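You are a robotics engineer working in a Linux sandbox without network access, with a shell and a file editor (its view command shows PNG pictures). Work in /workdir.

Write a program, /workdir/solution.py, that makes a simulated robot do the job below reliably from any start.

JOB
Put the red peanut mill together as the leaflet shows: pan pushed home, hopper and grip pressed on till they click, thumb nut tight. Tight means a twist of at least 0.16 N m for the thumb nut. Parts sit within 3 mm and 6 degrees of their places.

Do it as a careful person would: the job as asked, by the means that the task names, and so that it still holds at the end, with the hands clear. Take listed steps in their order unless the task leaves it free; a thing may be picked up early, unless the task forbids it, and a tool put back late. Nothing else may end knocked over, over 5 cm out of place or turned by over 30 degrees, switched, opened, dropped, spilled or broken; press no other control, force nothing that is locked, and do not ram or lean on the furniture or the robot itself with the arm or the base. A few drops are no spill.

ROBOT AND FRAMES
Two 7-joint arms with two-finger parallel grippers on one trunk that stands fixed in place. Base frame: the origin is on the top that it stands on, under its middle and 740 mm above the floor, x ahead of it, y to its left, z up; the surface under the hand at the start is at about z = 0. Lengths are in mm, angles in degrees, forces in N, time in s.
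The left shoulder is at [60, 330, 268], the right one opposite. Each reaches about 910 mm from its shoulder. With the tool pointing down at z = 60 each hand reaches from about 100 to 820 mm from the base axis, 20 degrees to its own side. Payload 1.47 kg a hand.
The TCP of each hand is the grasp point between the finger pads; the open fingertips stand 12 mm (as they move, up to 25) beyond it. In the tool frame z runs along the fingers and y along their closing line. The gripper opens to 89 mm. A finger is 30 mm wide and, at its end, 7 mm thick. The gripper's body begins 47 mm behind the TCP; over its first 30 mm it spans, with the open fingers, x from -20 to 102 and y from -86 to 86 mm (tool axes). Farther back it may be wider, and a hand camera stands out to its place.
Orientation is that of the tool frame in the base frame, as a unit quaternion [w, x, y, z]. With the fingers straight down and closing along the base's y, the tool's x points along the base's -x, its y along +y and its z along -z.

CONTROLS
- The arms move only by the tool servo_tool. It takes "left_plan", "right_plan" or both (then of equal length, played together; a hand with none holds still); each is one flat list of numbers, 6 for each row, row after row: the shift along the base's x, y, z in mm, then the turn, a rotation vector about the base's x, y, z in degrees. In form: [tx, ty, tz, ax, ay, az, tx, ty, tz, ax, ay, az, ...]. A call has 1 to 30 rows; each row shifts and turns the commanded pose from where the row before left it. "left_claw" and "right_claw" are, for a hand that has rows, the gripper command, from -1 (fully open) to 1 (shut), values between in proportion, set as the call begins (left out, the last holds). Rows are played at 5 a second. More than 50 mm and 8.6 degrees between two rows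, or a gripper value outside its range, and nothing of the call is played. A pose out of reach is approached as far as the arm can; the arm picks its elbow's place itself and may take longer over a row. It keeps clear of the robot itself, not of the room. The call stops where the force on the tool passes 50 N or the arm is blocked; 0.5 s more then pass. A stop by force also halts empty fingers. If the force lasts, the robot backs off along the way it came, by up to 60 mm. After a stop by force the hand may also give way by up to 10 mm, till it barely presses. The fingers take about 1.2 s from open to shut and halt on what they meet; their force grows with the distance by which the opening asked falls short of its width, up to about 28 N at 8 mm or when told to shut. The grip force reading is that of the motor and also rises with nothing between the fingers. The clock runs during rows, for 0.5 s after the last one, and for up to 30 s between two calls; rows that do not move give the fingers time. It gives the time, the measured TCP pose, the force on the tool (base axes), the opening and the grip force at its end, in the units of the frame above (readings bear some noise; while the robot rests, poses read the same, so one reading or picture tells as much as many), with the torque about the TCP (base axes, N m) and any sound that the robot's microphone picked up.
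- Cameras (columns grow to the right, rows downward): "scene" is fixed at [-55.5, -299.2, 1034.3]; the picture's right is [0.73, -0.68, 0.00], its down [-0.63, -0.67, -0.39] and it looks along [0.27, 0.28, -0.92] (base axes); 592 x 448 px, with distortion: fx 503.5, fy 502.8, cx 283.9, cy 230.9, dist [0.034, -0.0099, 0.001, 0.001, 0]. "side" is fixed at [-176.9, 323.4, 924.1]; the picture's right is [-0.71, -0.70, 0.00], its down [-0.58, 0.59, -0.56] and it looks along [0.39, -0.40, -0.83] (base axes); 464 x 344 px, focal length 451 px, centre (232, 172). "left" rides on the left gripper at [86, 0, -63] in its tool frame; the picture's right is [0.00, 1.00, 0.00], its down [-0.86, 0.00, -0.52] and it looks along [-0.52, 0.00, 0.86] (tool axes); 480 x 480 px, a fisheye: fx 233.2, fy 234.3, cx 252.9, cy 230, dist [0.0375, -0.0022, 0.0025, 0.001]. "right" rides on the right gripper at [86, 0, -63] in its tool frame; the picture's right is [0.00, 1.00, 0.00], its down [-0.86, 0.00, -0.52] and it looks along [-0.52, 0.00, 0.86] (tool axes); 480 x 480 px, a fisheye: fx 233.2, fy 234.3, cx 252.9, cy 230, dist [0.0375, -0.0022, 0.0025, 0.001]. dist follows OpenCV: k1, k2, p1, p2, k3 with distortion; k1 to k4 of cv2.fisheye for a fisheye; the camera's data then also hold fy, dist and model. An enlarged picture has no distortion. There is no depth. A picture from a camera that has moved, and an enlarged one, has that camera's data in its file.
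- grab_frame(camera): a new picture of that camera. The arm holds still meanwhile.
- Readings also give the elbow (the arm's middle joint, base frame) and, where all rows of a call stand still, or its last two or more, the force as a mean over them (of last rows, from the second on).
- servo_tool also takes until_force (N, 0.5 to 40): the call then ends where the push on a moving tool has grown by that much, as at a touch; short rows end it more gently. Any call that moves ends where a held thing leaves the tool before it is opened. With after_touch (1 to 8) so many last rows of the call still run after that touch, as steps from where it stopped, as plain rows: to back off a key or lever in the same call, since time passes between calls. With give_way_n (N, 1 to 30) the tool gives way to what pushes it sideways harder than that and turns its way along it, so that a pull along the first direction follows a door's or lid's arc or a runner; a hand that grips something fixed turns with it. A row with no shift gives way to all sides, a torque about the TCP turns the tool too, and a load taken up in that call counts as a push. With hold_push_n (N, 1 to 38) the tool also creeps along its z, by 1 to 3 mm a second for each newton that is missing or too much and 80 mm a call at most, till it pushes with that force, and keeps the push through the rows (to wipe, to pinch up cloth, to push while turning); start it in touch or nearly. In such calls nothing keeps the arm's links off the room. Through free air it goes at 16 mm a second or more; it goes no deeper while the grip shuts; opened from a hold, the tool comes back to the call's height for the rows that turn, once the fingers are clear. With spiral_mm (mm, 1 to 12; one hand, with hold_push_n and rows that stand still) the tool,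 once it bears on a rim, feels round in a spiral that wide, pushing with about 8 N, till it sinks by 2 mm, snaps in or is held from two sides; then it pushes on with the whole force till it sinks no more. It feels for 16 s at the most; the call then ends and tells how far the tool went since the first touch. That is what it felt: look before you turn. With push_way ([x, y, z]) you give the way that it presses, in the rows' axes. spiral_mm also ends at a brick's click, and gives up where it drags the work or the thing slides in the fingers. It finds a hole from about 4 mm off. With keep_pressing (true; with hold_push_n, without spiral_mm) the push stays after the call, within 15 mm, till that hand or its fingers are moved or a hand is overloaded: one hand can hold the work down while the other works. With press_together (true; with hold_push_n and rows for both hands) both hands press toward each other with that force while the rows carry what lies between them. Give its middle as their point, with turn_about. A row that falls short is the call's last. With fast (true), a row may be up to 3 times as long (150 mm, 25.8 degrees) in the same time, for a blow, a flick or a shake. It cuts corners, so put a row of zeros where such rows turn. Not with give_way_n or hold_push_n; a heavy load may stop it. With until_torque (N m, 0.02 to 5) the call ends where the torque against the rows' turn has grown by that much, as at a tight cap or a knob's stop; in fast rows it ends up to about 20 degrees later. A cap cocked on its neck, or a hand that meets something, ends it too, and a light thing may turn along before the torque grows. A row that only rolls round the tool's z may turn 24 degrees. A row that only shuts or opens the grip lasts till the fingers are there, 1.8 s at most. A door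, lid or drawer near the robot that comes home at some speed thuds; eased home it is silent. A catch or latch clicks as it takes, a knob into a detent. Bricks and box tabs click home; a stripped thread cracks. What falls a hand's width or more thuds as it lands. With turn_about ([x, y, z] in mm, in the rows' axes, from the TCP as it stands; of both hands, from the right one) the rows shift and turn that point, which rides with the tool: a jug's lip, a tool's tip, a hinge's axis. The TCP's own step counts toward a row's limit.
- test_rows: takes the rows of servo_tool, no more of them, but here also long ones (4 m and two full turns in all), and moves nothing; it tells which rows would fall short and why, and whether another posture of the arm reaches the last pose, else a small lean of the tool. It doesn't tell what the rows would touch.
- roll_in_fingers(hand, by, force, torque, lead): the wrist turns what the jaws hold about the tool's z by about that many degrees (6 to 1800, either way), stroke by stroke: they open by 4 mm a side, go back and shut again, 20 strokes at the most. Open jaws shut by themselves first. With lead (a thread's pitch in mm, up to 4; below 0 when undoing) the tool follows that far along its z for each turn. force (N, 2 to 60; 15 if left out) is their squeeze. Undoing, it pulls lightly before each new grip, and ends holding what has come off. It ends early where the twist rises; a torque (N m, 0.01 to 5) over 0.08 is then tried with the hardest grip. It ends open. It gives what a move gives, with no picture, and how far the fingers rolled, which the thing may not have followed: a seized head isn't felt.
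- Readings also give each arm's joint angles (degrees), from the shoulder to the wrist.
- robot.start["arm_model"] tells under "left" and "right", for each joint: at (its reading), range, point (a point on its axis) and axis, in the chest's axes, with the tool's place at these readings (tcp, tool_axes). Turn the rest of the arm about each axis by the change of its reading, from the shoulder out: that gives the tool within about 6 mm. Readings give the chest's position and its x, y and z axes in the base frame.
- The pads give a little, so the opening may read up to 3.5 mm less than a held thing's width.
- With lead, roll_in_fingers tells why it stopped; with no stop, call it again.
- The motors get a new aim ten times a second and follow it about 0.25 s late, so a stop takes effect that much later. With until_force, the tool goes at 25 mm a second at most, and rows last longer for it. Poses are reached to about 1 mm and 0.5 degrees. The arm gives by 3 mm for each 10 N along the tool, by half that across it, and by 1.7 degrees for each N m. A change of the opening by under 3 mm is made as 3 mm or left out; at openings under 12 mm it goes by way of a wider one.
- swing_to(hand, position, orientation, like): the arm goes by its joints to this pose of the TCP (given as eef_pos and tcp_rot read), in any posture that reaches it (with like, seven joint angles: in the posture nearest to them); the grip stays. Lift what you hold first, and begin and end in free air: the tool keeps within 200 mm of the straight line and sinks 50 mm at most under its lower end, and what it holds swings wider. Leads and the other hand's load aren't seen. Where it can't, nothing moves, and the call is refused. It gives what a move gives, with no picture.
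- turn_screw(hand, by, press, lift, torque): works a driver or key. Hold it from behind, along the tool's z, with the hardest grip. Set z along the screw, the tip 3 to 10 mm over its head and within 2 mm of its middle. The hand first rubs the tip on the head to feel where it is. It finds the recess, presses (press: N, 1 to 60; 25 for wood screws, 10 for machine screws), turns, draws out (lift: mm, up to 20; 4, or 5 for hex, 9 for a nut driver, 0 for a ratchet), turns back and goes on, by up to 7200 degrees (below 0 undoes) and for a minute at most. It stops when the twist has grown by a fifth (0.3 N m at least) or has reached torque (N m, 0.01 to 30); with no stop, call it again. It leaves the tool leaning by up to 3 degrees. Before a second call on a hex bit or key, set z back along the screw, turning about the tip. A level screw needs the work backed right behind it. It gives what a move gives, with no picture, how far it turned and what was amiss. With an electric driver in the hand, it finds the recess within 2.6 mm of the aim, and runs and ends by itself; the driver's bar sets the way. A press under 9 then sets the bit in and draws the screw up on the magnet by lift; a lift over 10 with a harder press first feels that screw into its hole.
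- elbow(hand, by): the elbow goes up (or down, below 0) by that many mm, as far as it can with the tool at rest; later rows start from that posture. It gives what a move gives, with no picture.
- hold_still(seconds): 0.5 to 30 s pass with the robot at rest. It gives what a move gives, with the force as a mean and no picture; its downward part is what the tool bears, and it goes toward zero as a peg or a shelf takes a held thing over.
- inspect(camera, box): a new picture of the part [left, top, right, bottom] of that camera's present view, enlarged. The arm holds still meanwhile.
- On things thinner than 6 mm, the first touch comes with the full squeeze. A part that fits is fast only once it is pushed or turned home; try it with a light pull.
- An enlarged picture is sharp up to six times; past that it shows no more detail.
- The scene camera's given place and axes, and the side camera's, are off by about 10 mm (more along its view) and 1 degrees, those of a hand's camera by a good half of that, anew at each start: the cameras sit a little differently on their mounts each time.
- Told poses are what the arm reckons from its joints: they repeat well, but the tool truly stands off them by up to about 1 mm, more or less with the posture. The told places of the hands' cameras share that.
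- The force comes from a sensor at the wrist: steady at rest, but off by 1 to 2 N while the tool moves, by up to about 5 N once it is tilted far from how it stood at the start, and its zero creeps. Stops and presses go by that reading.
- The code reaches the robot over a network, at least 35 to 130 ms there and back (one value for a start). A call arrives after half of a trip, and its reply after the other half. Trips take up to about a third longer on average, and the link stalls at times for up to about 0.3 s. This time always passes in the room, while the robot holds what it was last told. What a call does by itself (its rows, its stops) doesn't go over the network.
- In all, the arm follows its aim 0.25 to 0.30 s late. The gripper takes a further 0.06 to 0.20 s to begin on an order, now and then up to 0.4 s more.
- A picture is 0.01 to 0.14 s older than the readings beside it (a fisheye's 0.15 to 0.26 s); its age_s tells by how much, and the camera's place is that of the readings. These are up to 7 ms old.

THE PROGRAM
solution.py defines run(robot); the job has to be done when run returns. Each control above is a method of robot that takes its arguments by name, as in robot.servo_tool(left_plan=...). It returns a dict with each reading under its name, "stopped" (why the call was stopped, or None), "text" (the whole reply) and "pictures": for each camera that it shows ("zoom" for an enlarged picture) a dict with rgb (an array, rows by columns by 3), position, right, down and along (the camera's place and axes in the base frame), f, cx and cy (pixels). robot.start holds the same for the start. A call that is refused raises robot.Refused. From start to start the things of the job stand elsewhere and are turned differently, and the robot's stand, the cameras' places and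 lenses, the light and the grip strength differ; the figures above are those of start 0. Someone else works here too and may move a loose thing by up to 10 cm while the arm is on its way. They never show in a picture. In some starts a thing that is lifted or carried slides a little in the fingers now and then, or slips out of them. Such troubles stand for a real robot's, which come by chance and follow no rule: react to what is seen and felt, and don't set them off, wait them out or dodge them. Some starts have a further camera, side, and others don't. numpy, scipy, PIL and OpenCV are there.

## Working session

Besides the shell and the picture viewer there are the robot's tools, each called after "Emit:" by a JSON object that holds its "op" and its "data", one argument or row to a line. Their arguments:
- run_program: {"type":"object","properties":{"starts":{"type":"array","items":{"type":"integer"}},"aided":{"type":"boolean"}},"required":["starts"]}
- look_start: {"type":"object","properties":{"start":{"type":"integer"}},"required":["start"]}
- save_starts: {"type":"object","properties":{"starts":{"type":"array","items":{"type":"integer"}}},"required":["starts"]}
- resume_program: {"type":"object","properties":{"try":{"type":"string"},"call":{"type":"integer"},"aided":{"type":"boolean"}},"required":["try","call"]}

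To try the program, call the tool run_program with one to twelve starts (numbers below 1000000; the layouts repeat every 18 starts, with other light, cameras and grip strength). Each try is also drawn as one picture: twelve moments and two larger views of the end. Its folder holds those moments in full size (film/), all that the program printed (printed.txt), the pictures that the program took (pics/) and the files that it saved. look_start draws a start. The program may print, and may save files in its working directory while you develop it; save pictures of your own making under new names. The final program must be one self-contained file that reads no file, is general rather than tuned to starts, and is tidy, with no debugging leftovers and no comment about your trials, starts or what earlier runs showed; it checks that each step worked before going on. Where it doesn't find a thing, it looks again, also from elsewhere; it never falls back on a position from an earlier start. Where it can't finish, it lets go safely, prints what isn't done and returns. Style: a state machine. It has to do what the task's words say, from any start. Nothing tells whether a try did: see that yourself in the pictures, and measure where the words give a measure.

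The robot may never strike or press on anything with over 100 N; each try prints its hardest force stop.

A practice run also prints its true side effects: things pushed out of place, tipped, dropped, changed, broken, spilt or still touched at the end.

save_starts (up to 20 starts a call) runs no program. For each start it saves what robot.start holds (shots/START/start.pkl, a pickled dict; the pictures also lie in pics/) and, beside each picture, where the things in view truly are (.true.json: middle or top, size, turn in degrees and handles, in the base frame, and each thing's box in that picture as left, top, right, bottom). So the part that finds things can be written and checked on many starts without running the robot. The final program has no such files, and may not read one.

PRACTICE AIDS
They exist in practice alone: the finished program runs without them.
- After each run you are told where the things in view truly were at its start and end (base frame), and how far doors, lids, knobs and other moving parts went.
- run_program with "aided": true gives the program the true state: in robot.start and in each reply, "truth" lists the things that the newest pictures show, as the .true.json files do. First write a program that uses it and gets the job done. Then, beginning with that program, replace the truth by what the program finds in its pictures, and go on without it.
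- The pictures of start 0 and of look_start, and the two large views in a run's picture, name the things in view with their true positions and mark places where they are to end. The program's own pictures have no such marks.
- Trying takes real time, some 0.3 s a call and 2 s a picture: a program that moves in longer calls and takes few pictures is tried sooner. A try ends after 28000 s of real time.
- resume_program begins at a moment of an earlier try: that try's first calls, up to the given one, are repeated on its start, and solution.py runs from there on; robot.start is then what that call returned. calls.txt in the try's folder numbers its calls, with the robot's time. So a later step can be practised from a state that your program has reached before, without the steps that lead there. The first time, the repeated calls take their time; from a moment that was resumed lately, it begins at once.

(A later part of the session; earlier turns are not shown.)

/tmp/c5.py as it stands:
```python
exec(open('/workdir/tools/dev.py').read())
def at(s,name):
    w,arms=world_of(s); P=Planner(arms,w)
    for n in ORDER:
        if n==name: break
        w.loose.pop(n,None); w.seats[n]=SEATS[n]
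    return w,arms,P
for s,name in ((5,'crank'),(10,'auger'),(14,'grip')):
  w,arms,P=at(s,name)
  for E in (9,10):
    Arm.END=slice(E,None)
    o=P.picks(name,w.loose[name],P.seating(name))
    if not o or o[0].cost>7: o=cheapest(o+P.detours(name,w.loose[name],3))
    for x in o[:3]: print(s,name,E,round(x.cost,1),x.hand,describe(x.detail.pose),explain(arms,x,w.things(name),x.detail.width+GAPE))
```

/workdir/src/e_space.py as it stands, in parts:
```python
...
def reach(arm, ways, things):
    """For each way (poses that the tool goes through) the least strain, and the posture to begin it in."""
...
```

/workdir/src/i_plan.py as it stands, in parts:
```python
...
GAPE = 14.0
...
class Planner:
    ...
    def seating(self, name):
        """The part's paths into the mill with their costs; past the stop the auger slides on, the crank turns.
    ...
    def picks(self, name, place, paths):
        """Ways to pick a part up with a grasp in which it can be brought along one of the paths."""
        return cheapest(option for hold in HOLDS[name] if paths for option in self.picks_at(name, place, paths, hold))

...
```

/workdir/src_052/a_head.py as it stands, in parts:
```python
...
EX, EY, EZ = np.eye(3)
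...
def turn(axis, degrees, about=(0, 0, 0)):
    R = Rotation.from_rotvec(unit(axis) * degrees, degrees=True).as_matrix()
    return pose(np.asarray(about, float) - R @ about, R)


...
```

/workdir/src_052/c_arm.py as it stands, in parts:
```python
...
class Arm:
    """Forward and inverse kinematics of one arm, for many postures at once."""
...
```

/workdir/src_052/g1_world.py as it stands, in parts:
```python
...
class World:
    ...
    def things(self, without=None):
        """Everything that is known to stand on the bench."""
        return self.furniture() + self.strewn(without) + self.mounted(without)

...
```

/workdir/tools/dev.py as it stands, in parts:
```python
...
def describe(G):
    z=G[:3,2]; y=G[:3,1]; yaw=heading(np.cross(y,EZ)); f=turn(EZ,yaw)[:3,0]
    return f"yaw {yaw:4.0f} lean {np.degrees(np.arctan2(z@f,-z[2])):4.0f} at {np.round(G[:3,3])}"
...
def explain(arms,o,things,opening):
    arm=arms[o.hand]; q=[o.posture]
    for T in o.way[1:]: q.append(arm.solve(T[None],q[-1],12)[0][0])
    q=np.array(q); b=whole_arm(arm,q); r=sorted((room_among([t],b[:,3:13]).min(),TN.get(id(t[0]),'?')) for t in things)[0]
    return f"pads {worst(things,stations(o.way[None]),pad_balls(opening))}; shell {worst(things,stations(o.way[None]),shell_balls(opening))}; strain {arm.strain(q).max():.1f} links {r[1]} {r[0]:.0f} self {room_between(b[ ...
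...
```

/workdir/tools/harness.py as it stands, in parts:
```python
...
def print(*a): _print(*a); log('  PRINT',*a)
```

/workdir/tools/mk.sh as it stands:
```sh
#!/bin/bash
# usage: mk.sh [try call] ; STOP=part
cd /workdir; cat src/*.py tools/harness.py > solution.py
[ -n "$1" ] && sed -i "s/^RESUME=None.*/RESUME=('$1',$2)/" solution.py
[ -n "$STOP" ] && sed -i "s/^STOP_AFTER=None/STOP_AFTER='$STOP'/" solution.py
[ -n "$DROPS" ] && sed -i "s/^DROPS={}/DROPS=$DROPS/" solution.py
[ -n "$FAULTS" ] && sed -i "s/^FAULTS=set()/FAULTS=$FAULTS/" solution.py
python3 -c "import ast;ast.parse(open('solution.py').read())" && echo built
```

```bash
cd /workdir && cat > /tmp/c6.py <<'EOF'
exec(open('/tmp/c5.py').read().split("for s,name")[0])
w,arms,P=at(5,'crank'); name='crank'
F=Arm.FOREARM
Arm.FOREARM=((290,0,62),(210,0,54),(135,0,52),(65,0,52),(65,0,52),(0,0,58),(0,0,58))
o=P.picks(name,w.loose[name],P.seating(name))
for x in o[:4]: print(round(x.cost,1),x.hand,describe(x.detail.pose),explain(arms,x,w.things(name),x.detail.width+GAPE))
Arm.FOREARM=F
x=o[0]; print(explain(arms,x,w.things(name),x.detail.width+GAPE))
print(reach(arms['right'],x.way[None],w.things(name)))
for path,c in P.seating(name):
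    for k in (0,1):
        print(c,reach(arms['right'],(path@turn(EZ,0)@x.detail.pose)[None],w.things(name)))
print(w.loose[name],w.mill)
EOF
python3 /tmp/c6.py; grep -n "CLUTTER\|UNSEEN" src/*.py; grep -n "^PERIODS\|^STOPS" -A3 src/*.py
```

```text
6.4 left yaw  180 lean   45 at [43. -0. 30.] pads fittings 1.4; shell board 10.0; strain 1.2 links ? 25 self 323 q [41, 51, 6, 79, 39, 71, 80]
6.5 left yaw    0 lean  -45 at [43.  0. 30.] pads fittings 1.4; shell fittings 14.5; strain 1.2 links ? 25 self 323 q [40, 51, 7, 79, 37, 70, -99]
7.2 right yaw  180 lean   45 at [43. -0. 30.] pads fittings 1.4; shell board 10.0; strain 0.3 links ? 25 self 251 q [33, 29, -9, 113, 2, 80, -32]
7.5 right yaw    0 lean  -45 at [43.  0. 30.] pads fittings 1.4; shell fittings 14.5; strain 0.6 links ? 25 self 245 q [35, 30, -11, 113, 3, 80, 147]
pads fittings 1.4; shell board 10.0; strain 1.2 links ? 25 self 323 q [41, 51, 6, 79, 39, 71, 80]
(array([0.32]), array([[ 32.71,  17.83, -10.18, 106.56,  -0.66,  98.41, -33.01]]))
0 (array([2.51]), array([[ 42.53, -37.11, -14.44, 161.22,  48.26,  41.82,  85.15]]))
0 (array([2.51]), array([[ 42.53, -37.11, -14.44, 161.22,  48.26,  41.82,  85.15]]))
[[   0.68   -0.71    0.17  343.36]
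 [   0.72    0.63   -0.28 -211.18]
 [   0.1     0.31    0.94   10.32]
 [   0.      0.      0.      1.  ]] [[  0.01   1.     0.   309.85]
 [ -1.     0.01   0.   -33.75]
 [  0.     0.     1.     8.03]
 [  0.     0.     0.     1.  ]]
src/g1_world.py:9:CLUTTER = Body([block(-90, 900, 570, 1200, 0, 130, False), block(-90, 900, -1200, -570, 0, 130, False)])
src/g1_world.py:10:UNSEEN = [(BACK_WALL, shift(450)),
src/g1_world.py:66:            return FIXTURES + UNSEEN
src/g1_world.py:68:                           (CLUTTER, shift(y=self.board[1, 3])), (BODIES["leaflet"], self.leaflet),
src/i_plan.py:30:PERIODS = {"pan": 360, "burr": 180, "auger": 15, "hopper": 15, "cover": 15, "crank": 360, "nut": 15, "grip": 15}
src/i_plan.py-31-GATES = {"pan": (0, -82, 1.5), "burr": (0, 0, 18), "auger": (0, 0, 108), "hopper": (0, 0, 18), "cover": (0, 0, 34),
src/i_plan.py-32-         "crank": (0, 0, 25), "nut": (0, 0, 16), "grip": (0, 0, 22)}
src/i_plan.py-33-
--
src/i_plan.py:35:STOPS = {"pan": [((0, -short, 1.5), short / 60) for short in (0, 20, 40, 60)], "auger": [((0, 0, 94), 0)],
src/i_plan.py-36-         "nut": [((0, 0, 9), 0)]}
src/i_plan.py-37-
src/i_plan.py-38-# Where fingertips push a part home: the point, the direction, their opening, the tool's headings and tilts, the cost.
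```

```bash
cd /workdir && sed -n 1,92p src/i_plan.py; grep -n "crank" runs/053_start113/log.txt | head -30; grep -n '"crank"' -A8 src/b2_models.py | head -40
```

```text
# ---------------------------------------------------------------- choosing grasps and ways

ALL_ROUND = tuple(range(0, 360, 15))
GAPE = 14.0
LIFT = 128.0
SHOVE = 35.0
ENTRY_HEIGHT = 184.0
CLEAR_HEIGHT = 260.0

# Where the pads may bear on a part: the contact's middle, its half height, the part's width there,
# the headings that the tool may take, and what it costs to hold the part there. A round part that has rolled
# against something can still be taken by its ends, at a radius from its axis, to be set down elsewhere.
Hold = namedtuple("Hold", "middle span width headings cost radius", defaults=[0])
HOLDS = {"pan": [Hold((0, -17, 22), 12, 14, (90, 270), 0), Hold((0, 14, 20), 15, 52, (90, 270), 0.3),
                 Hold((0, 38, 20), 15, 52, (90, 270), 0.6),
                 Hold((-16, 37.5, 18), 15, 75, (0, 180), 1), Hold((16, 37.5, 18), 15, 75, (0, 180), 1)],
         "burr": [Hold((0, 0, 18), 5, 51, ALL_ROUND, 0)],
         "auger": [Hold((0, 0, 69), 12, 18.8, ALL_ROUND, 0), Hold((0, 0, 41), 13, 30.6, ALL_ROUND, 2)],
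         "hopper": [Hold((0, 0, 42), 14, 59, ALL_ROUND, 0)],
         "cover": [Hold((0, 0, 12), 4.5, 59, ALL_ROUND, 0)],
         "crank": [Hold((0, 0, 5), 5, 29, ALL_ROUND, 0), Hold((35, 0, 5), 5, 14, (0, 180), 0.8)],
         "nut": [Hold((0, 0, 9.5), 5.5, 26.8, ALL_ROUND, 0)],
         "grip": [Hold((0, 0, 27), 3.5, 29, ALL_ROUND, 0)]}
END_HOLDS = {name: [Hold((0, 0, length / 2), 2, length, (0, 180), 0, radius)] for name, length, radius in
             (("burr", 24, 16), ("hopper", 56, 18), ("cover", 18, 12), ("nut", 15, 4), ("grip", 38, 5))}

# The turn about its axis after which a part fits again, and how far from its seat it is lined up.
PERIODS = {"pan": 360, "burr": 180, "auger": 15, "hopper": 15, "cover": 15, "crank": 360, "nut": 15, "grip": 15}
GATES = {"pan": (0, -82, 1.5), "burr": (0, 0, 18), "auger": (0, 0, 108), "hopper": (0, 0, 18), "cover": (0, 0, 34),
         "crank": (0, 0, 25), "nut": (0, 0, 16), "grip": (0, 0, 22)}

# How far a part is brought by sight, from its seat, and what it costs to stop there.
STOPS = {"pan": [((0, -short, 1.5), short / 60) for short in (0, 20, 40, 60)], "auger": [((0, 0, 94), 0)],
         "nut": [((0, 0, 9), 0)]}

# Where fingertips push a part home: the point, the direction, their opening, the tool's headings and tilts, the cost.
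Push = namedtuple("Push", "point way opening headings tilts cost")
PUSHES = {"pan": [Push((0, -30, 17), EY, 0, (0, 90, 180, 270), (-30, -15, 0, 15, 30, 45), 0),
                  Push((0, -30, 17), EY, 0, (45, 135, 225, 315), (-15, 0, 15), 2),
                  Push((0, -10, 17), EY, 22, (90, 270), (-30, -15, 0, 15, 30), 0)],
          "hopper": [Push((0, 0, 56), -EZ, 46, ALL_ROUND, (0,), 0)],
          "grip": [Push((0, 0, 38), -EZ, 0, ALL_ROUND, (0,), 0)]}

# The greatest tilt at which a part that is let go on the board still rights itself, and how far it may fall there.
RIGHTING = {"pan": 60, "burr": 60, "auger": 15, "hopper": 30, "cover": 60, "crank": 75, "nut": 60, "grip": 15}
TILTS = (0, 180, *range(15, 106, 15), *range(-15, -106, -15))
MOST_FALL = 9.0

Grasp = namedtuple("Grasp", "name pose width")
Option = namedtuple("Option", "cost hand posture way detail")


@functools.cache
def grasp_table(hold):
    """Tool poses in the part's frame, with their costs, leans, headings and numbers for their kinds."""
    line, frame = np.linspace(-hold.span, hold.span, 21), pose(hold.middle) @ turn(EX, 90 * (hold.radius > 0))
    table = []
    for kind, (lean, aside, depth) in enumerate(itertools.product(
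            range(-165, 181, 15), (0, -7, 7, -12, 12), (1.5, 3, 4.5, 7, 11, 16))):
        tool = tool_down((0, 0, 0), 0, lean) @ shift(aside, 0, depth)
        x, _, z = apply(inv(tool), np.outer(line, EZ)).T
        inside = np.min([15 - np.abs(x), -z, 38 + z], 0)
        borne = np.mean(np.clip(inside / 3, 0, 1)) * 2 * hold.span
        if borne > min(5.5, 0.9 * hold.span) and inside.max() > 2.5:
            cost = hold.cost + 8 / borne + max(0, 5 - inside.max()) ** 2
            cost += abs(aside) / 60 + depth / 100 + (lean > 0) * 0.2
            tool = tool @ shift(z=-fingertip(hold.width) - hold.radius)
            table += [(frame @ turn(EZ, yaw) @ tool, cost, lean, yaw, kind) for yaw in hold.headings]
    return [np.array(column) for column in zip(*table)]


def raised(poses, offsets):
    poses = np.array(poses, float)
    poses[..., :3, 3] += offsets
    return poses


def approach(tools):
    """The ways down to some tool poses, the last stretch in the plane of the pads; they slant in toward a foot."""
    closing, spots = tools[..., :3, 1], tools[..., :3, 3]
    near = raised(tools, 50 * unit(EZ - closing[..., 2:] * closing))
    top = np.minimum(spots[..., 2:] + LIFT, np.maximum(spots[..., 2:] + 60, CLEAR_HEIGHT))
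    out = (spots - FEET[(spots[..., 1] < 0).astype(int)]) * (1, 1, 0)
    aside = unit(unit(out) + 0.5 * EX) * np.maximum(0, 175 - np.linalg.norm(out, axis=-1, keepdims=True))
    return np.stack([raised(near, aside + EZ * (top - near[..., 2, 3:])), near, tools], -3)


def stations(ways, spacing=30.0):
    """Poses all along the ways, from their ends back."""
    yield ways[:, -1]
7:   examine 82 crank [0.59, 0.64] w0.53 n705 [ 369.8 -188.    26.7] tilt 8 yaw 47 
92:431 crank gauge (sim 639, real 888)
95:438 crank pick (sim 649, real 897)
97:   confirm 444 crank [0.63] w0.57 n363 [ 0.1  0.2 -0.5] [1.  0.7 0. ] 
98:   confirm 447 crank [0.55] w0.52 n356 [ 0.2 -0.2  0.4] [-0.   0.2 -0. ] 
100:451 crank carry (sim 673, real 922)
102:   measure 471 crank [0.55, 0.47] w0.49 n629 [-0.6  0.8 -0.5] [ 0.3  0.4 -0.4] [0.47/678 [-0.4 -0.4  0.8]] [0.45/827 [-0.3  0.   0.9]]
103:471 crank insert (sim 693, real 951)
104:   measure 475 crank [0.49, 0.53] w0.46 n637 [-0.4  0.1  0. ] [0.3 0.2 0.2] [0.50/624 [-0.2  0.   1. ]] [0.51/523 [0.4 0.5 1.4]]
107:500 crank verify (sim 722, real 1001)
108:   verify 503 crank [0.45, 0.58] w0.46 n667 [-0.3  0.6  0.3] [ 0.8  3.5 -0.6] [0.49/652 [-0.  -0.4  1.5]] [0.52/425 [0.6 0.4 1.3]]
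116:   crank [0.52, 0.33] n508 [-0.3  0.6  0.4] [ 0.7  3.5 -0.5]
119:   crank [0.45, 0.47] n363 [-0.2  0.5  0.3] [ 0.7  3.4 -0.4]
126:   crank [0.64, 0.45] n506 [-0.1  0.6  0.3] [-0.   2.9 -0.4]
135:   crank [0.58, 0.55] n308 [-0.1  0.4  0.4] [ 0.1  2.9 -0.3]
138:   crank [0.6, 0.56] n301 [-0.2  0.6  0.6] [-2.4  2.9 -0.8]
140:   crank [0.54, 0.57] n279 [-0.2  0.7  0.3] [-1.6  2.7 -0.8]
142:   crank [0.52, 0.59] n286 [-0.2  0.8  0.2] [-1.8  2.6 -0.9]
146:   crank [0.61, 0.49] n328 [-0.   0.1  0.3] [-3.   2.5  0.2]
50:    "crank": crank_body(),
51-    "nut": Body([Lathe([(3.3, 0), (9, 0), (9, 4), (13.4, 4), (13.4, 15), (3.3, 15)])], 1.0),
52-    "grip": Body([Lathe([(0, 17), (4.3, 17), (4.3, 0), (12, 0), (12, 18), (14.5, 24), (14.5, 30.5), (13.6, 33.2),
53-                         (12, 35.2), (9.6, 36.6), (6, 38), (0, 38)])], 1.0),
54-    "board": Body([block(-310, 310, -140, 140, 0, BOARD_TOP)], 12.0),
55-    "fittings": Body([block(125, 135, 30, 80, BOARD_TOP, 16), block(175, 185, 30, 80, BOARD_TOP, 16),
56-                      Lathe([(0, BOARD_TOP), (2.8, BOARD_TOP), (2.8, 24), (0, 24)], (215, -70))]),
57-    "leaflet": Body([Prism([[(0, 0), (193, 0), (150, 263), (146, 265)]], -210, 210)], 12.0),
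58-}
--
72:         "cover": shift(z=123), "crank": shift(z=143.3), "nut": shift(z=154), "grip": shift(CRANK_THROW, 0, 154)}
73-
74-
75-# ---------------------------------------------------------------- the gripper, in the tool's frame
76-
77-FULL_OPENING = 88.8
78-FINGER = Body([block(-15.5, 15.5, 0.3, 7.5, -38, 0.3, False), block(-12, 12, 6, 13, -50, -7, False),
79-               block(-15, 15, 3, 45, -85, -38, False)])
80-PALM = Body([block(-26, 33, -56, 56, -150, -44, False)])
```

```bash
cd /workdir && cp -r src src_057 && tools/mk.sh && grep -n "^DROPS\|^FAULTS\|^STOP_AFTER\|^RESUME" solution.py
```

```text
built
2563:RESUME=None   # (try, call)
2564:STOP_AFTER=None
2679:DROPS={}
2723:FAULTS=set()
```

Emit:
{"op": "run_program", "data": {
  "starts": [119,120,121,122,123,124,126,131,136]
}}

```text
start 119: the program ran to its end; ended at 1442 s after 855 calls; force stops 0; side effects: none; picture: runs/057_start119/film.png
truly, at the start (base frame, mm): peanut mill middle [233.0, -43.0, 90.0], turned 152.0 degrees; catch pan middle [392.0, 188.0, 26.0], turned 127.0 degrees; ring burr middle [257.0, -340.0, 19.0], turned -174.0 degrees; auger middle [262.0, -173.0, 54.0], turned 101.0 degrees; hopper cover middle [188.0, 240.0, 17.0], turned 0.0 degrees; crank middle [123.0, -187.0, 19.0], turned 2.0 degrees; hopper middle [283.0, 271.0, 36.0], turned -27.0 degrees; thumb nut middle [235.0, 171.0, 16.0], turned 102.0 degrees; crank grip middle [433.0, -262.0, 19.0], turned 16.0 degrees; mill leaflet middle [560.0, -25.0, 133.0], turned -90.0 degrees; mill board middle [285.0, -25.0, 12.0], turned -90.0 degrees
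truly, at the end (base frame, mm): peanut mill middle [233.0, -44.0, 90.0], turned 152.0 degrees; catch pan middle [232.0, -46.0, 36.0], turned 152.0 degrees; ring burr middle [224.0, -61.0, 82.0], turned 152.0 degrees; auger middle [224.0, -62.0, 116.0], turned 60.0 degrees; hopper cover middle [224.0, -62.0, 140.0], turned 48.0 degrees; crank middle [192.0, -43.0, 163.0], turned 150.0 degrees; hopper middle [224.0, -61.0, 110.0], turned -39.0 degrees; thumb nut middle [224.0, -61.0, 169.0], turned -116.0 degrees; crank grip middle [158.0, -23.0, 177.0], turned 32.0 degrees
pan, insert: it met something on its way to the mill
burr, pick: the burr isn't in the right hand
crank, carry: the crank has left the left hand
crank, pick: the crank isn't in the left hand
The mill is assembled.

start 120: the program ran to its end; ended at 1239 s after 795 calls; force stops 0; side effects: none; picture: runs/057_start120/film.png
truly, at the start (base frame, mm): peanut mill middle [226.0, -114.0, 90.0], turned -87.0 degrees; catch pan middle [117.0, 114.0, 25.0], turned 12.0 degrees; ring burr middle [340.0, -435.0, 17.0], turned -144.0 degrees; auger middle [157.0, -497.0, 15.0], turned 2.0 degrees; hopper cover middle [368.0, 175.0, 17.0], turned -72.0 degrees; crank middle [375.0, -217.0, 26.0], turned -165.0 degrees; hopper middle [255.0, 105.0, 36.0], turned -20.0 degrees; thumb nut middle [401.0, 44.0, 16.0], turned 106.0 degrees; crank grip middle [474.0, -324.0, 14.0], turned -158.0 degrees; mill leaflet middle [555.0, -90.0, 133.0], turned -87.0 degrees; mill board middle [276.0, -111.0, 12.0], turned -87.0 degrees
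truly, at the end (base frame, mm): peanut mill middle [226.0, -114.0, 90.0], turned -87.0 degrees; catch pan middle [229.0, -113.0, 36.0], turned -87.0 degrees; ring burr middle [246.0, -113.0, 82.0], turned -87.0 degrees; auger middle [246.0, -113.0, 116.0], turned 2.0 degrees; hopper cover middle [246.0, -112.0, 140.0], turned -45.0 degrees; crank middle [247.0, -149.0, 163.0], turned -88.0 degrees; hopper middle [246.0, -113.0, 110.0], turned -50.0 degrees; thumb nut middle [246.0, -113.0, 169.0], turned -61.0 degrees; crank grip middle [249.0, -189.0, 177.0], turned -108.0 degrees; mill leaflet middle [555.0, -89.0, 133.0], turned -87.0 degrees; mill board middle [276.0, -111.0, 12.0], turned -87.0 degrees
pan, pick: the pan isn't in the right hand
pan, set_down: it has shifted in the fingers
cover, pick: the cover isn't where it was
grip, carry: it has shifted in the fingers
The mill is assembled.

start 121: the program ran to its end; ended at 1141 s after 699 calls; force stops 0; side effects: none; picture: runs/057_start121/film.png
truly, at the start (base frame, mm): peanut mill middle [279.0, 30.0, 90.0], turned -94.0 degrees; catch pan middle [264.0, 158.0, 26.0], turned 117.0 degrees; ring burr middle [448.0, -114.0, 20.0], turned 178.0 degrees; auger middle [377.0, -130.0, 54.0], turned -97.0 degrees; hopper cover middle [424.0, 173.0, 17.0], turned 172.0 degrees; crank middle [268.0, -248.0, 21.0], turned -25.0 degrees; hopper middle [362.0, 328.0, 36.0], turned -70.0 degrees; thumb nut middle [262.0, 338.0, 16.0], turned -4.0 degrees; crank grip middle [441.0, -248.0, 22.0], turned 25.0 degrees; mill board middle [329.0, 27.0, 12.0], turned -94.0 degrees; mill leaflet middle [608.0, -2.0, 133.0], turned -91.0 degrees
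truly, at the end (base frame, mm): peanut mill middle [280.0, 30.0, 90.0], turned -94.0 degrees; catch pan middle [282.0, 30.0, 36.0], turned -94.0 degrees; ring burr middle [300.0, 29.0, 82.0], turned 85.0 degrees; auger middle [300.0, 29.0, 116.0], turned -94.0 degrees; hopper cover middle [300.0, 29.0, 140.0], turned 138.0 degrees; crank middle [298.0, -7.0, 163.0], turned -94.0 degrees; hopper middle [300.0, 29.0, 110.0], turned -118.0 degrees; thumb nut middle [300.0, 29.0, 169.0], turned -59.0 degrees; crank grip middle [295.0, -47.0, 177.0], turned 8.0 degrees
The mill is assembled.

start 122: the program ran to its end; ended at 1268 s after 796 calls; force stops 0; side effects: none; picture: runs/057_start122/film.png
truly, at the start (base frame, mm): peanut mill middle [386.0, -53.0, 90.0], turned 103.0 degrees; catch pan middle [365.0, 92.0, 26.0], turned 1.0 degrees; ring burr middle [314.0, -188.0, 20.0], turned 76.0 degrees; auger middle [174.0, -190.0, 46.0], turned -139.0 degrees; hopper cover middle [485.0, 206.0, 17.0], turned 117.0 degrees; crank middle [351.0, -281.0, 21.0], turned -32.0 degrees; hopper middle [441.0, 115.0, 36.0], turned -83.0 degrees; thumb nut middle [297.0, 80.0, 16.0], turned 34.0 degrees; crank grip middle [53.0, -205.0, 14.0], turned -83.0 degrees; mill leaflet middle [610.0, -101.0, 133.0], turned -89.0 degrees; mill board middle [352.0, -61.0, 12.0], turned -90.0 degrees
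truly, at the end (base frame, mm): peanut mill middle [386.0, -53.0, 90.0], turned 103.0 degrees; catch pan middle [384.0, -54.0, 36.0], turned 103.0 degrees; ring burr middle [366.0, -58.0, 82.0], turned 103.0 degrees; auger middle [366.0, -58.0, 116.0], turned -170.0 degrees; hopper cover middle [366.0, -57.0, 140.0], turned 85.0 degrees; crank middle [360.0, -22.0, 163.0], turned 100.0 degrees; hopper middle [367.0, -58.0, 110.0], turned -100.0 degrees; thumb nut middle [367.0, -58.0, 169.0], turned -160.0 degrees; crank grip middle [353.0, 17.0, 177.0], turned -50.0 degrees; mill leaflet middle [610.0, -101.0, 133.0], turned -89.0 degrees
grip, carry: it has shifted in the fingers
The mill is assembled.

start 123: the program ran to its end; ended at 1172 s after 735 calls; force stops 0; side effects: none; picture: runs/057_start123/film.png
truly, at the start (base frame, mm): peanut mill middle [299.0, 84.0, 90.0], turned -90.0 degrees; catch pan middle [373.0, 362.0, 26.0], turned 43.0 degrees; ring burr middle [271.0, -201.0, 20.0], turned 17.0 degrees; auger middle [115.0, -99.0, 46.0], turned -110.0 degrees; hopper cover middle [408.0, 224.0, 17.0], turned 177.0 degrees; crank middle [336.0, -76.0, 25.0], turned -29.0 degrees; hopper middle [260.0, 353.0, 36.0], turned -161.0 degrees; thumb nut middle [498.0, 320.0, 12.0], turned -83.0 degrees; crank grip middle [458.0, -261.0, 14.0], turned -67.0 degrees; mill leaflet middle [606.0, 76.0, 133.0], turned -89.0 degrees; mill board middle [349.0, 83.0, 12.0], turned -90.0 degrees
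truly, at the end (base frame, mm): peanut mill middle [299.0, 84.0, 90.0], turned -91.0 degrees; catch pan middle [302.0, 84.0, 36.0], turned -90.0 degrees; ring burr middle [319.0, 84.0, 82.0], turned -90.0 degrees; auger middle [319.0, 84.0, 116.0], turned -90.0 degrees; hopper cover middle [319.0, 84.0, 140.0], turned 147.0 degrees; crank middle [320.0, 47.0, 163.0], turned -90.0 degrees; hopper middle [319.0, 84.0, 110.0], turned 153.0 degrees; thumb nut middle [319.0, 84.0, 169.0], turned 25.0 degrees; crank grip middle [320.0, 8.0, 177.0], turned 156.0 degrees
The mill is assembled.

start 124: the program ran to its end; ended at 1128 s after 700 calls; force stops 0; side effects: none; picture: runs/057_start124/film.png
truly, at the start (base frame, mm): peanut mill middle [313.0, 29.0, 90.0], turned -175.0 degrees; catch pan middle [283.0, 168.0, 26.0], turned -92.0 degrees; ring burr middle [196.0, -105.0, 20.0], turned -77.0 degrees; auger middle [126.0, -224.0, 15.0], turned 106.0 degrees; hopper cover middle [138.0, 197.0, 9.0], turned -114.0 degrees; crank middle [422.0, -160.0, 25.0], turned -145.0 degrees; hopper middle [322.0, 266.0, 36.0], turned -98.0 degrees; thumb nut middle [438.0, 327.0, 16.0], turned -141.0 degrees; crank grip middle [403.0, -316.0, 14.0], turned -129.0 degrees; mill board middle [335.0, 31.0, 12.0], turned -92.0 degrees; mill leaflet middle [610.0, 25.0, 133.0], turned -90.0 degrees
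truly, at the end (base frame, mm): peanut mill middle [314.0, 29.0, 90.0], turned -175.0 degrees; catch pan middle [314.0, 26.0, 36.0], turned -175.0 degrees; ring burr middle [316.0, 9.0, 82.0], turned -175.0 degrees; auger middle [316.0, 9.0, 116.0], turned 3.0 degrees; hopper cover middle [316.0, 9.0, 140.0], turned -140.0 degrees; crank middle [280.0, 7.0, 163.0], turned -177.0 degrees; hopper middle [315.0, 9.0, 110.0], turned -138.0 degrees; thumb nut middle [315.0, 9.0, 169.0], turned 19.0 degrees; crank grip middle [240.0, 4.0, 177.0], turned 143.0 degrees
The mill is assembled.

start 126: the program ran to its end; ended at 1144 s after 705 calls; force stops 0; side effects: none; picture: runs/057_start126/film.png
truly, at the start (base frame, mm): peanut mill middle [244.0, -20.0, 90.0], turned -91.0 degrees; catch pan middle [140.0, 167.0, 23.0], turned -60.0 degrees; ring burr middle [91.0, -144.0, 12.0], turned -47.0 degrees; auger middle [250.0, -306.0, 54.0], turned 122.0 degrees; hopper cover middle [378.0, 222.0, 17.0], turned 101.0 degrees; crank middle [363.0, -169.0, 29.0], turned -107.0 degrees; hopper middle [229.0, 263.0, 36.0], turned -175.0 degrees; thumb nut middle [380.0, 114.0, 16.0], turned 69.0 degrees; crank grip middle [356.0, -417.0, 14.0], turned -99.0 degrees; mill leaflet middle [558.0, -130.0, 133.0], turned -89.0 degrees; mill board middle [294.0, -21.0, 12.0], turned -91.0 degrees
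truly, at the end (base frame, mm): peanut mill middle [244.0, -20.0, 90.0], turned -91.0 degrees; catch pan middle [247.0, -20.0, 36.0], turned -91.0 degrees; ring burr middle [264.0, -20.0, 82.0], turned -91.0 degrees; auger middle [264.0, -20.0, 116.0], turned 89.0 degrees; hopper cover middle [264.0, -20.0, 140.0], turned 55.0 degrees; crank middle [263.0, -56.0, 163.0], turned -92.0 degrees; hopper middle [264.0, -20.0, 110.0], turned -132.0 degrees; thumb nut middle [264.0, -20.0, 169.0], turned -119.0 degrees; crank grip middle [262.0, -96.0, 177.0], turned -55.0 degrees
The mill is assembled.

start 131: the program ran to its end; ended at 1322 s after 828 calls; force stops 0; side effects: none; picture: runs/057_start131/film.png
truly, at the start (base frame, mm): peanut mill middle [290.0, -34.0, 90.0], turned -90.0 degrees; catch pan middle [278.0, 94.0, 26.0], turned -5.0 degrees; ring burr middle [185.0, -161.0, 17.0], turned -105.0 degrees; auger middle [209.0, -246.0, 54.0], turned 98.0 degrees; hopper cover middle [145.0, 120.0, 9.0], turned -49.0 degrees; crank middle [370.0, -189.0, 26.0], turned 47.0 degrees; hopper middle [420.0, 89.0, 36.0], turned -115.0 degrees; thumb nut middle [477.0, -188.0, 16.0], turned 6.0 degrees; crank grip middle [270.0, -276.0, 22.0], turned 11.0 degrees; mill board middle [340.0, -34.0, 12.0], turned -90.0 degrees; mill leaflet middle [609.0, -13.0, 133.0], turned -91.0 degrees
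truly, at the end (base frame, mm): peanut mill middle [290.0, -34.0, 90.0], turned -90.0 degrees; catch pan middle [293.0, -34.0, 36.0], turned -90.0 degrees; ring burr middle [310.0, -34.0, 82.0], turned -90.0 degrees; auger middle [310.0, -34.0, 116.0], turned 0.0 degrees; hopper cover middle [310.0, -34.0, 140.0], turned -78.0 degrees; crank middle [311.0, -70.0, 163.0], turned -90.0 degrees; hopper middle [310.0, -34.0, 110.0], turned -144.0 degrees; thumb nut middle [310.0, -34.0, 169.0], turned -8.0 degrees; crank grip middle [311.0, -110.0, 177.0], turned 2.0 degrees
nut, pick: the nut isn't in the right hand
The mill is assembled.

start 136: the program ran to its end; ended at 1238 s after 780 calls; force stops 0; side effects: none; picture: runs/057_start136/film.png
truly, at the start (base frame, mm): peanut mill middle [243.0, 15.0, 90.0], turned -92.0 degrees; catch pan middle [301.0, 130.0, 26.0], turned 92.0 degrees; ring burr middle [375.0, -305.0, 19.0], turned 145.0 degrees; auger middle [180.0, -355.0, 15.0], turned 171.0 degrees; hopper cover middle [361.0, 328.0, 15.0], turned -46.0 degrees; crank middle [244.0, -139.0, 21.0], turned 155.0 degrees; hopper middle [290.0, 237.0, 36.0], turned 80.0 degrees; thumb nut middle [394.0, 155.0, 16.0], turned 35.0 degrees; crank grip middle [388.0, -143.0, 22.0], turned -99.0 degrees; mill leaflet middle [560.0, -25.0, 133.0], turned -90.0 degrees; mill board middle [292.0, 13.0, 12.0], turned -92.0 degrees
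truly, at the end (base frame, mm): peanut mill middle [243.0, 15.0, 90.0], turned -92.0 degrees; catch pan middle [245.0, 15.0, 36.0], turned -92.0 degrees; ring burr middle [263.0, 15.0, 82.0], turned -92.0 degrees; auger middle [262.0, 14.0, 116.0], turned -2.0 degrees; hopper cover middle [262.0, 15.0, 140.0], turned -50.0 degrees; crank middle [261.0, -22.0, 163.0], turned -92.0 degrees; hopper middle [263.0, 14.0, 110.0], turned 77.0 degrees; thumb nut middle [263.0, 14.0, 169.0], turned -156.0 degrees; crank grip middle [260.0, -62.0, 177.0], turned 66.0 degrees; mill leaflet middle [560.0, -25.0, 133.0], turned -90.0 degrees
burr, carry: the burr has left the right hand
The mill is assembled.
```

```bash
cd /workdir; grep -il "leant" runs/057_*/log.txt; grep -i "leant" runs/057_*/log.txt | head; for s in 119 120; do echo == $s; cut -c1-210 runs/057_start$s/log.txt | sed -n 12,75p; done
```

```text
== 119
   begin left cost 1.9 w14 yaw 90 lean 0 at [ -0.  -24.   35.6] q [29, -12, -12, 139, -3, 53, 57]
   confirm 103 pan [0.72] w0.69 n488 [-0.5  0.7  0.6] [ 0.2  0.6 -0.2] 
   confirm 106 pan [0.64] w0.62 n314 [0.5 0.4 0.1] [ 0.3 -0.1 -0.2] 
   > 108 l  p [427.9, 216.2, 43.4] F [-0.2, -0.2, 0.3] w 13.9
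110 pan carry (sim 190, real 252)
   begin left cost 0.9 to [ -0.  -59.   11.5] tilt 0 q [57, -23, -7, 140, -3, 63, 113]
   measure 123 pan [0.43, 0.48] w0.40 n409 [ 1.  -1.1  2.5] [-0.7 -0.5  1.3] [0.62/237 [0.9 0.  0.2]] [0.52/392 [ 0.8 -0.5 -0.5]]
123 pan insert (sim 201, real 274)
   > 124 l ['stopped in row 30 (left hand): the held thing left the tool'] p [291.4, 67.1, 80.0] F [-0.2, -0.2, 0.3] w 0.0
  PRINT pan, insert: it met something on its way to the mill
!! TROUBLE
124 pan recover (sim 209, real 282)
126 pan verify (sim 216, real 289)
   POSTURE OFF 128 [ 58.  -3.  -8. 125.  10.  76.  26.] [44.7, -2.8, 5.2, 125.4, 10.7, 75.6, 25.4]
   verify 133 pan [0.19, 0.18] w0.05 n350 [-0.6  3.7  0. ] [ 0.4 -0.  -0.2] [0.47/524 [-0.   0.3  0.2]] [0.49/518 [-1.3  1.  -0.1]]
   examine 139 pan [0.08, 0.42] w0.03 n340 [230.1 -50.6  40.3] tilt 24 yaw 156 
139 pan seek (sim 233, real 309)
   POSTURE OFF 150 [ 69.  -1.  -6. 123. -13.  75. -32.] [53.2, -0.7, 9.8, 122.6, -12.7, 75.2, -32.2]
   examine 152 pan [0.64, 0.56] w0.53 n1005 [273.8  34.6  32.7] tilt 20 yaw 152 
152 pan pick (sim 258, real 338)
   begin right cost 1.8 w14 yaw 90 lean 0 at [ -0.  -24.   42.1] q [65, 20, -6, 99, 1, 81, -3]
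   confirm 159 pan [0.63] w0.61 n472 [-0.2 -0.1  0.6] [-0.1  0.4 -0.5] 
   confirm 162 pan [0.62] w0.57 n328 [-0.2  0.2  0.2] [0.2 0.1 0.2] 
   > 164 r  p [298.9, 80.0, 41.4] F [-0.5, -0.1, -0.3] w 13.9
166 pan carry (sim 292, real 366)
   begin right cost 1.3 to [ -0.  -99.   11.5] tilt 0 q [66, -2, -6, 118, 0, 64, -2]
   measure 174 pan [0.43, 0.51] w0.41 n339 [ 0.1  0.2 -1.3] [-0.  -0.1  1.1] [0.51/226 [ 0.  -0.3  0.4]] [0.52/499 [ 0.2 -0.1  0.5]]
174 pan insert (sim 301, real 377)
   measure 179 pan [0.44, 0.52] w0.43 n350 [ 0.1 -1.  -0.6] [ 0.   0.1 -0.7] [0.58/54 [0.3 0.4 1.9]] [0.70/56 [-0.1 -0.1  0.4]]
   measure 183 pan [0.42, 0.47] w0.40 n312 [-0.4 -0.5  0.5] [-0.   0.8  1.4] [0.55/55 [0.4 0.5 1.8]] [0.69/57 [-0.1 -0.   0.4]]
   measure 187 pan [0.42, 0.52] w0.43 n340 [ 0.2  0.  -0.3] [ 0.  -0.8 -1.6] [0.55/57 [0.2 0.4 1.9]] [0.70/58 [-0.1 -0.   0.4]]
   ease 199 -20.5:0.3 -18.2:0.5 -15.8:0.6 -13.8:0.5 -12.0:0.4 -9.7:0.5 -7.6:0.3 -6.3:0.5 -4.2:0.6 -2.4:0.6 -0.1:0.1
201 pan verify (sim 336, real 415)
   verify 204 pan [0.62, 0.62] w0.55 n910 [  0.3 -58.8   0.2] [-0.1 -0.  -0.1] [0.52/326 [ 0.1 -0.5  1.1]] [0.60/390 [-0.3  0.   0.4]]
204 pan press (sim 337, real 418)
   > 205 r  p [280.4, 44.8, 235.9] F [-0.3, 0.1, -0.3] w 0.0
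   begin right cost 0.4 (0, 0) q [66, 16, -7, 102, 1, 77, 87]
   ease 216 -2.5:0.6 -1.1:0.7/F2,1 -1.1:0.5/F3,0 -0.9:0.8/F7,1
218 pan verify (sim 368, real 446)
   verify 220 pan [0.33] w0.21 n223 [ 0.4 -0.4  0.2] [-0.5 -0.1 -0.7] [0.54/516 [ 0.1 -0.1  0.8]]
220 burr pick (sim 370, real 447)
   begin right cost 2.9 w51 yaw 30 lean 45 at [-4.5 -2.6 40.1] q [17, -16, -13, 143, -11, 89, -33]
   confirm 225 burr [0.63] w0.61 n461 [-0.7 -0.8 -0.4] [-0.   0.1  0.3] 
   confirm 228 burr [0.62] w0.58 n396 [-0.1 -0.4  0. ] [-0.2  0.1 -0.1] 
   > 230 r  p [263.2, -346.0, 47.9] F [-0.4, -0.3, 0.1] w 50.3
   > 231 r ['stopped in row 3 (right hand): the held thing left the tool'] p [271.0, -355.3, 95.9] F [0.4, -0.4, -0.2] w 32.5
  PRINT burr, pick: the burr isn't in the right hand
!! TROUBLE
233 burr recover (sim 396, real 469)
234 burr seek (sim 398, real 470)
   examine 246 burr [0.63, 0.6] w0.58 n930 [ 264.3 -352.1   17.9] tilt 12 yaw -174 
246 burr pick (sim 416, real 498)
   begin right cost 3.6 w51 yaw 0 lean 45 at [-5.1  0.  40.1] q [7, -6, -15, 136, -2, 95, -17]
   confirm 250 burr [0.62] w0.57 n451 [-1.  -1.1 -0.6] [ 0.1  0.  -0.2] 
   confirm 253 burr [0.59] w0.54 n411 [ 0.2 -0.1 -0.3] [ 0.1 -0.1 -0. ] 
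   > 255 r  p [271.2, -357.2, 44.1] F [-0.4, 0.1, 0.0] w 50.8
257 burr carry (sim 448, real 524)
   begin right cost 1.0 to [ 0.  0. 62.] tilt 0 q [43, -15, -12, 138, 35, 84, 48]
   measure 279 burr [0.46, 0.53] w0.40 n686 [ 1.2 -0.6  1.1] [0.3 0.3 0.4] [0.47/485 [ 0.9 -0.4 -0.8]] [0.58/561 [1.4 1.1 0.1]]
279 burr insert (sim 472, real 552)
   measure 283 burr [0.5, 0.64] w0.46 n663 [ 0.  -0.2 -0.7] [-0.  -0.1 -0. ] [0.47/322 [-0.3 -0.8  0.1]] [0.53/426 [0.5 0.7 0.2]]
   ease 293 -15.9:0.9 -13.4:0.4 -12.3:0.4 -9.7:0.3 -8.2:0.4 -6.1:0.3 -3.6:0.1 -1.8:0.3 -1.5:0.4/F4,1
295 burr verify (sim 500, real 581)
   verify 298 burr [0.54, 0.61] w0.53 n811 [-0.1 -0.2  0.5] [ 0.2 -0.1  0.2] [0.47/388 [-0.7 -0.9 -1. ]] [0.52/494 [0.4 0.7 0. ]]
== 120
109 pan pick (sim 178, real 244)
   begin right cost 5.8 w75 yaw 0 lean -30 at [29.8 37.5 27.9] q [74, 12, -1, 112, 16, 67, -125]
   confirm 115 pan [0.64] w0.61 n425 [0.8 1.  0.4] [ 0.4 -0.3 -0.6] 
   confirm 118 pan [0.62] w0.59 n440 [-0.7  0.1  0.5] [0.3 0.1 0.1] 
   > 120 r  p [140.6, 134.5, 41.2] F [0.3, 0.1, 0.2] w 74.4
   > 122 r ['heard: thud', 'stopped in row 4 (right hand): the held thing left the tool'] p [140.8, 136.6, 169.2] F [0.3, 0.0, 0.1] w 61.9
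  PRINT pan, pick: the pan isn't in the right hand
!! TROUBLE
123 pan recover (sim 206, real 273)
124 pan seek (sim 208, real 275)
   examine 140 pan [0.6, 0.51] w0.51 n943 [153.8 122.7  34.2] tilt 89 yaw 5 
140 pan pick (sim 237, real 310)
   begin right cost 7.3 w75 yaw 180 lean -60 at [-29.4  37.5  25.7] q [67, 13, -1, 108, 27, 75, 52]
   confirm 146 pan [0.56] w0.52 n475 [ 0.3  0.2 -0.2] [-0.8 -0.  -0.3] 
   confirm 149 pan [0.54] w0.51 n498 [ 0.1 -0.5  0.7] [ 0.2  0.1 -0.4] 
   > 151 r  p [160.8, 137.1, 64.3] F [0.2, -0.9, 0.9] w 74.8
153 pan carry (sim 266, real 341)
153 pan set_down (sim 266, real 341)
   begin right cost 4.0 to [ 18.8 107.5   0. ] tilt 0 q [67, 31, -15, 99, -27, 101, 148]
   measure 173 pan [0.54] w0.43 n487 [ 7.7 -0.7  0.1] [ 0.5 -2.3  0. ] 
  PRINT pan, set_down: it has shifted in the fingers
!! TROUBLE
173 pan recover (sim 284, real 363)
173 pan carry (sim 284, real 363)
173 pan set_down (sim 284, real 363)
   begin right cost 5.7 to [ 20.1 107.    6.8] tilt 15 q [66, 11, -12, 117, -30, 83, 140]
   measure 177 pan [0.54] w0.46 n478 [-0.1 -0.2 -0. ] [-0.2  0.2  0. ] 
   ease 190 -45.6:0.3 -39.2:0.2 -32.8:0.2 -27.5:0.1 -24.4:0.1 -19.3:0.2 -16.5:0.2 -12.3:0.4 -9.3:0.6 -5.7:0.2 -4.2:0.1 -3.7:0.4/F6,1
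   examine 199 pan [0.58, 0.53] w0.46 n1013 [ 376.7 -121.6   26.9] tilt 0 yaw -76 
199 pan pick (sim 316, real 399)
   begin left cost 2.4 w14 yaw 90 lean 0 at [ -0.  -24.   35.6] q [65, 16, -5, 107, 2, 58, -107]
   confirm 206 pan [0.63] w0.51 n467 [-0.8  0.3 -0.1] [-0.5 -0.   0.3] 
   confirm 209 pan [0.55] w0.49 n328 [-0.2  0.4 -0.1] [ 0.1  0.1 -0.1] 
   > 211 l  p [332.5, -132.9, 44.8] F [0.2, 0.9, 0.4] w 13.9
213 pan carry (sim 346, real 424)
   begin left cost 1.2 to [  0.  -59.   11.5] tilt 0 q [85, -3, 0, 121, 0, 63, -92]
   measure 233 pan [0.35, 0.51] w0.41 n567 [1.5 1.1 0. ] [ 0.  -0.5  0. ] [0.57/210 [0.5 0.6 0.1]] [0.49/430 [ 0.4 -0.3  0.6]]
233 pan insert (sim 365, real 446)
   measure 238 pan [0.34, 0.51] w0.35 n512 [-0.6 -0.5  0.2] [-0.6  0.3  0.3] [0.38/36 [1.1 0.  0.3]] [0.57/425 [-0.4 -0.4  0.8]]
   ease 253 -61.9:1.0 -59.7:0.9 -58.0:0.4 -56.9:0.2 -54.5:0.4 -50.9:0.5 -50.3:0.5 -47.9:0.2 -31.9:0.4 -15.7:0.1 -6.0:0.2 -4.4:0.4 -2.3:0.5 -0.6:0.2
255 pan verify (sim 398, real 478)
   verify 258 pan [0.65, 0.55] w0.50 n435 [ -0.7 -19.5   0.2] [ 0.2 -0.  -0.5] [0.56/465 [-0.4  0.5  0.9]] [0.56/465 [-0.4 -0.3  0.6]]
258 pan press (sim 398, real 481)
   > 259 l  p [163.3, -116.1, 227.9] F [0.4, 0.6, 0.0] w 0.0
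   begin left cost 0.5 (0, 0) q [80, 0, 0, 124, 0, 56, -96]
   ease 271 -2.2:0.8 -0.0:0.8 1.0:0.5 1.6:0.5/F3,1 1.6:0.4/F5,0
273 pan verify (sim 424, real 505)
   verify 275 pan [0.66] w0.58 n216 [-0.5 -0.5  0.1] [ 0.5  0.  -0.2] [0.62/274 [0.6 0.6 0.6]]
275 burr pick (sim 425, real 507)
   begin right cost 3.0 w51 yaw 0 lean 45 at [-5.1  0.  40.1] q [10, 1, -17, 128, -19, 87, -40]
   confirm 281 burr [0.67] w0.64 n460 [-0.   0.9 -0.3] [ 0.  -0.2 -0. ] 
   confirm 284 burr [0.63] w0.58 n414 [-0.2 -0.1 -0.1] [-0.   0.1  0. ] 
   > 286 r  p [345.4, -439.2, 46.5] F [-0.7, -0.7, 0.7] w 50.9
288 burr carry (sim 450, real 534)
   POSTURE OFF 299 [ 38.   1. -12. 127. -19.  90. -31.] [25.0, 0.8, 1.7, 127.4, -19.5, 89.8, -30.8]
   POSTURE OFF 300 [ 44.   1. -11. 127. -19.  91. -29.] [28.2, 1.1, 5.1, 127.0, -19.4, 90.7, -29.1]
   POSTURE OFF 301 [ 50.   1. -10. 127. -19.  91. -28.] [31.3, 1.4, 8.4, 126.7, -19.3, 91.4, -27.5]
   POSTURE OFF 302 [ 53.   2. -10. 127. -19.  90. -27.] [32.9, 1.7, 10.1, 127.4, -19.2, 90.5, -26.4]
   begin right cost 0.7 to [ 0.  0. 62.] tilt 0 q [74, -2, -7, 122, -19, 101, -23]
   measure 315 burr [0.58, 0.44] w0.42 n560 [ 0.1  0.5 -0.4] [0.3 0.5 1.8] [0.49/493 [-0.   0.2 -0.4]] [0.51/441 [-0.4  0.2 -0.3]]
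315 burr insert (sim 479, real 569)
   measure 319 burr [0.51, 0.66] w0.52 n521 [ 0.3 -0.1 -0.8] [ 0.2 -0.6 -0.1] [0.46/328 [ 0.4 -0.5  0.4]] [0.51/325 [-0.7 -0.3 -0.3]]
   ease 329 -16.6:0.6 -13.8:0.6 -12.4:0.5 -9.9:0.4 -8.2:0.4 -6.1:0.4 -3.6:0.3 -2.0:0.2 -1.6:0.3/F4,1
331 burr verify (sim 505, real 599)
```

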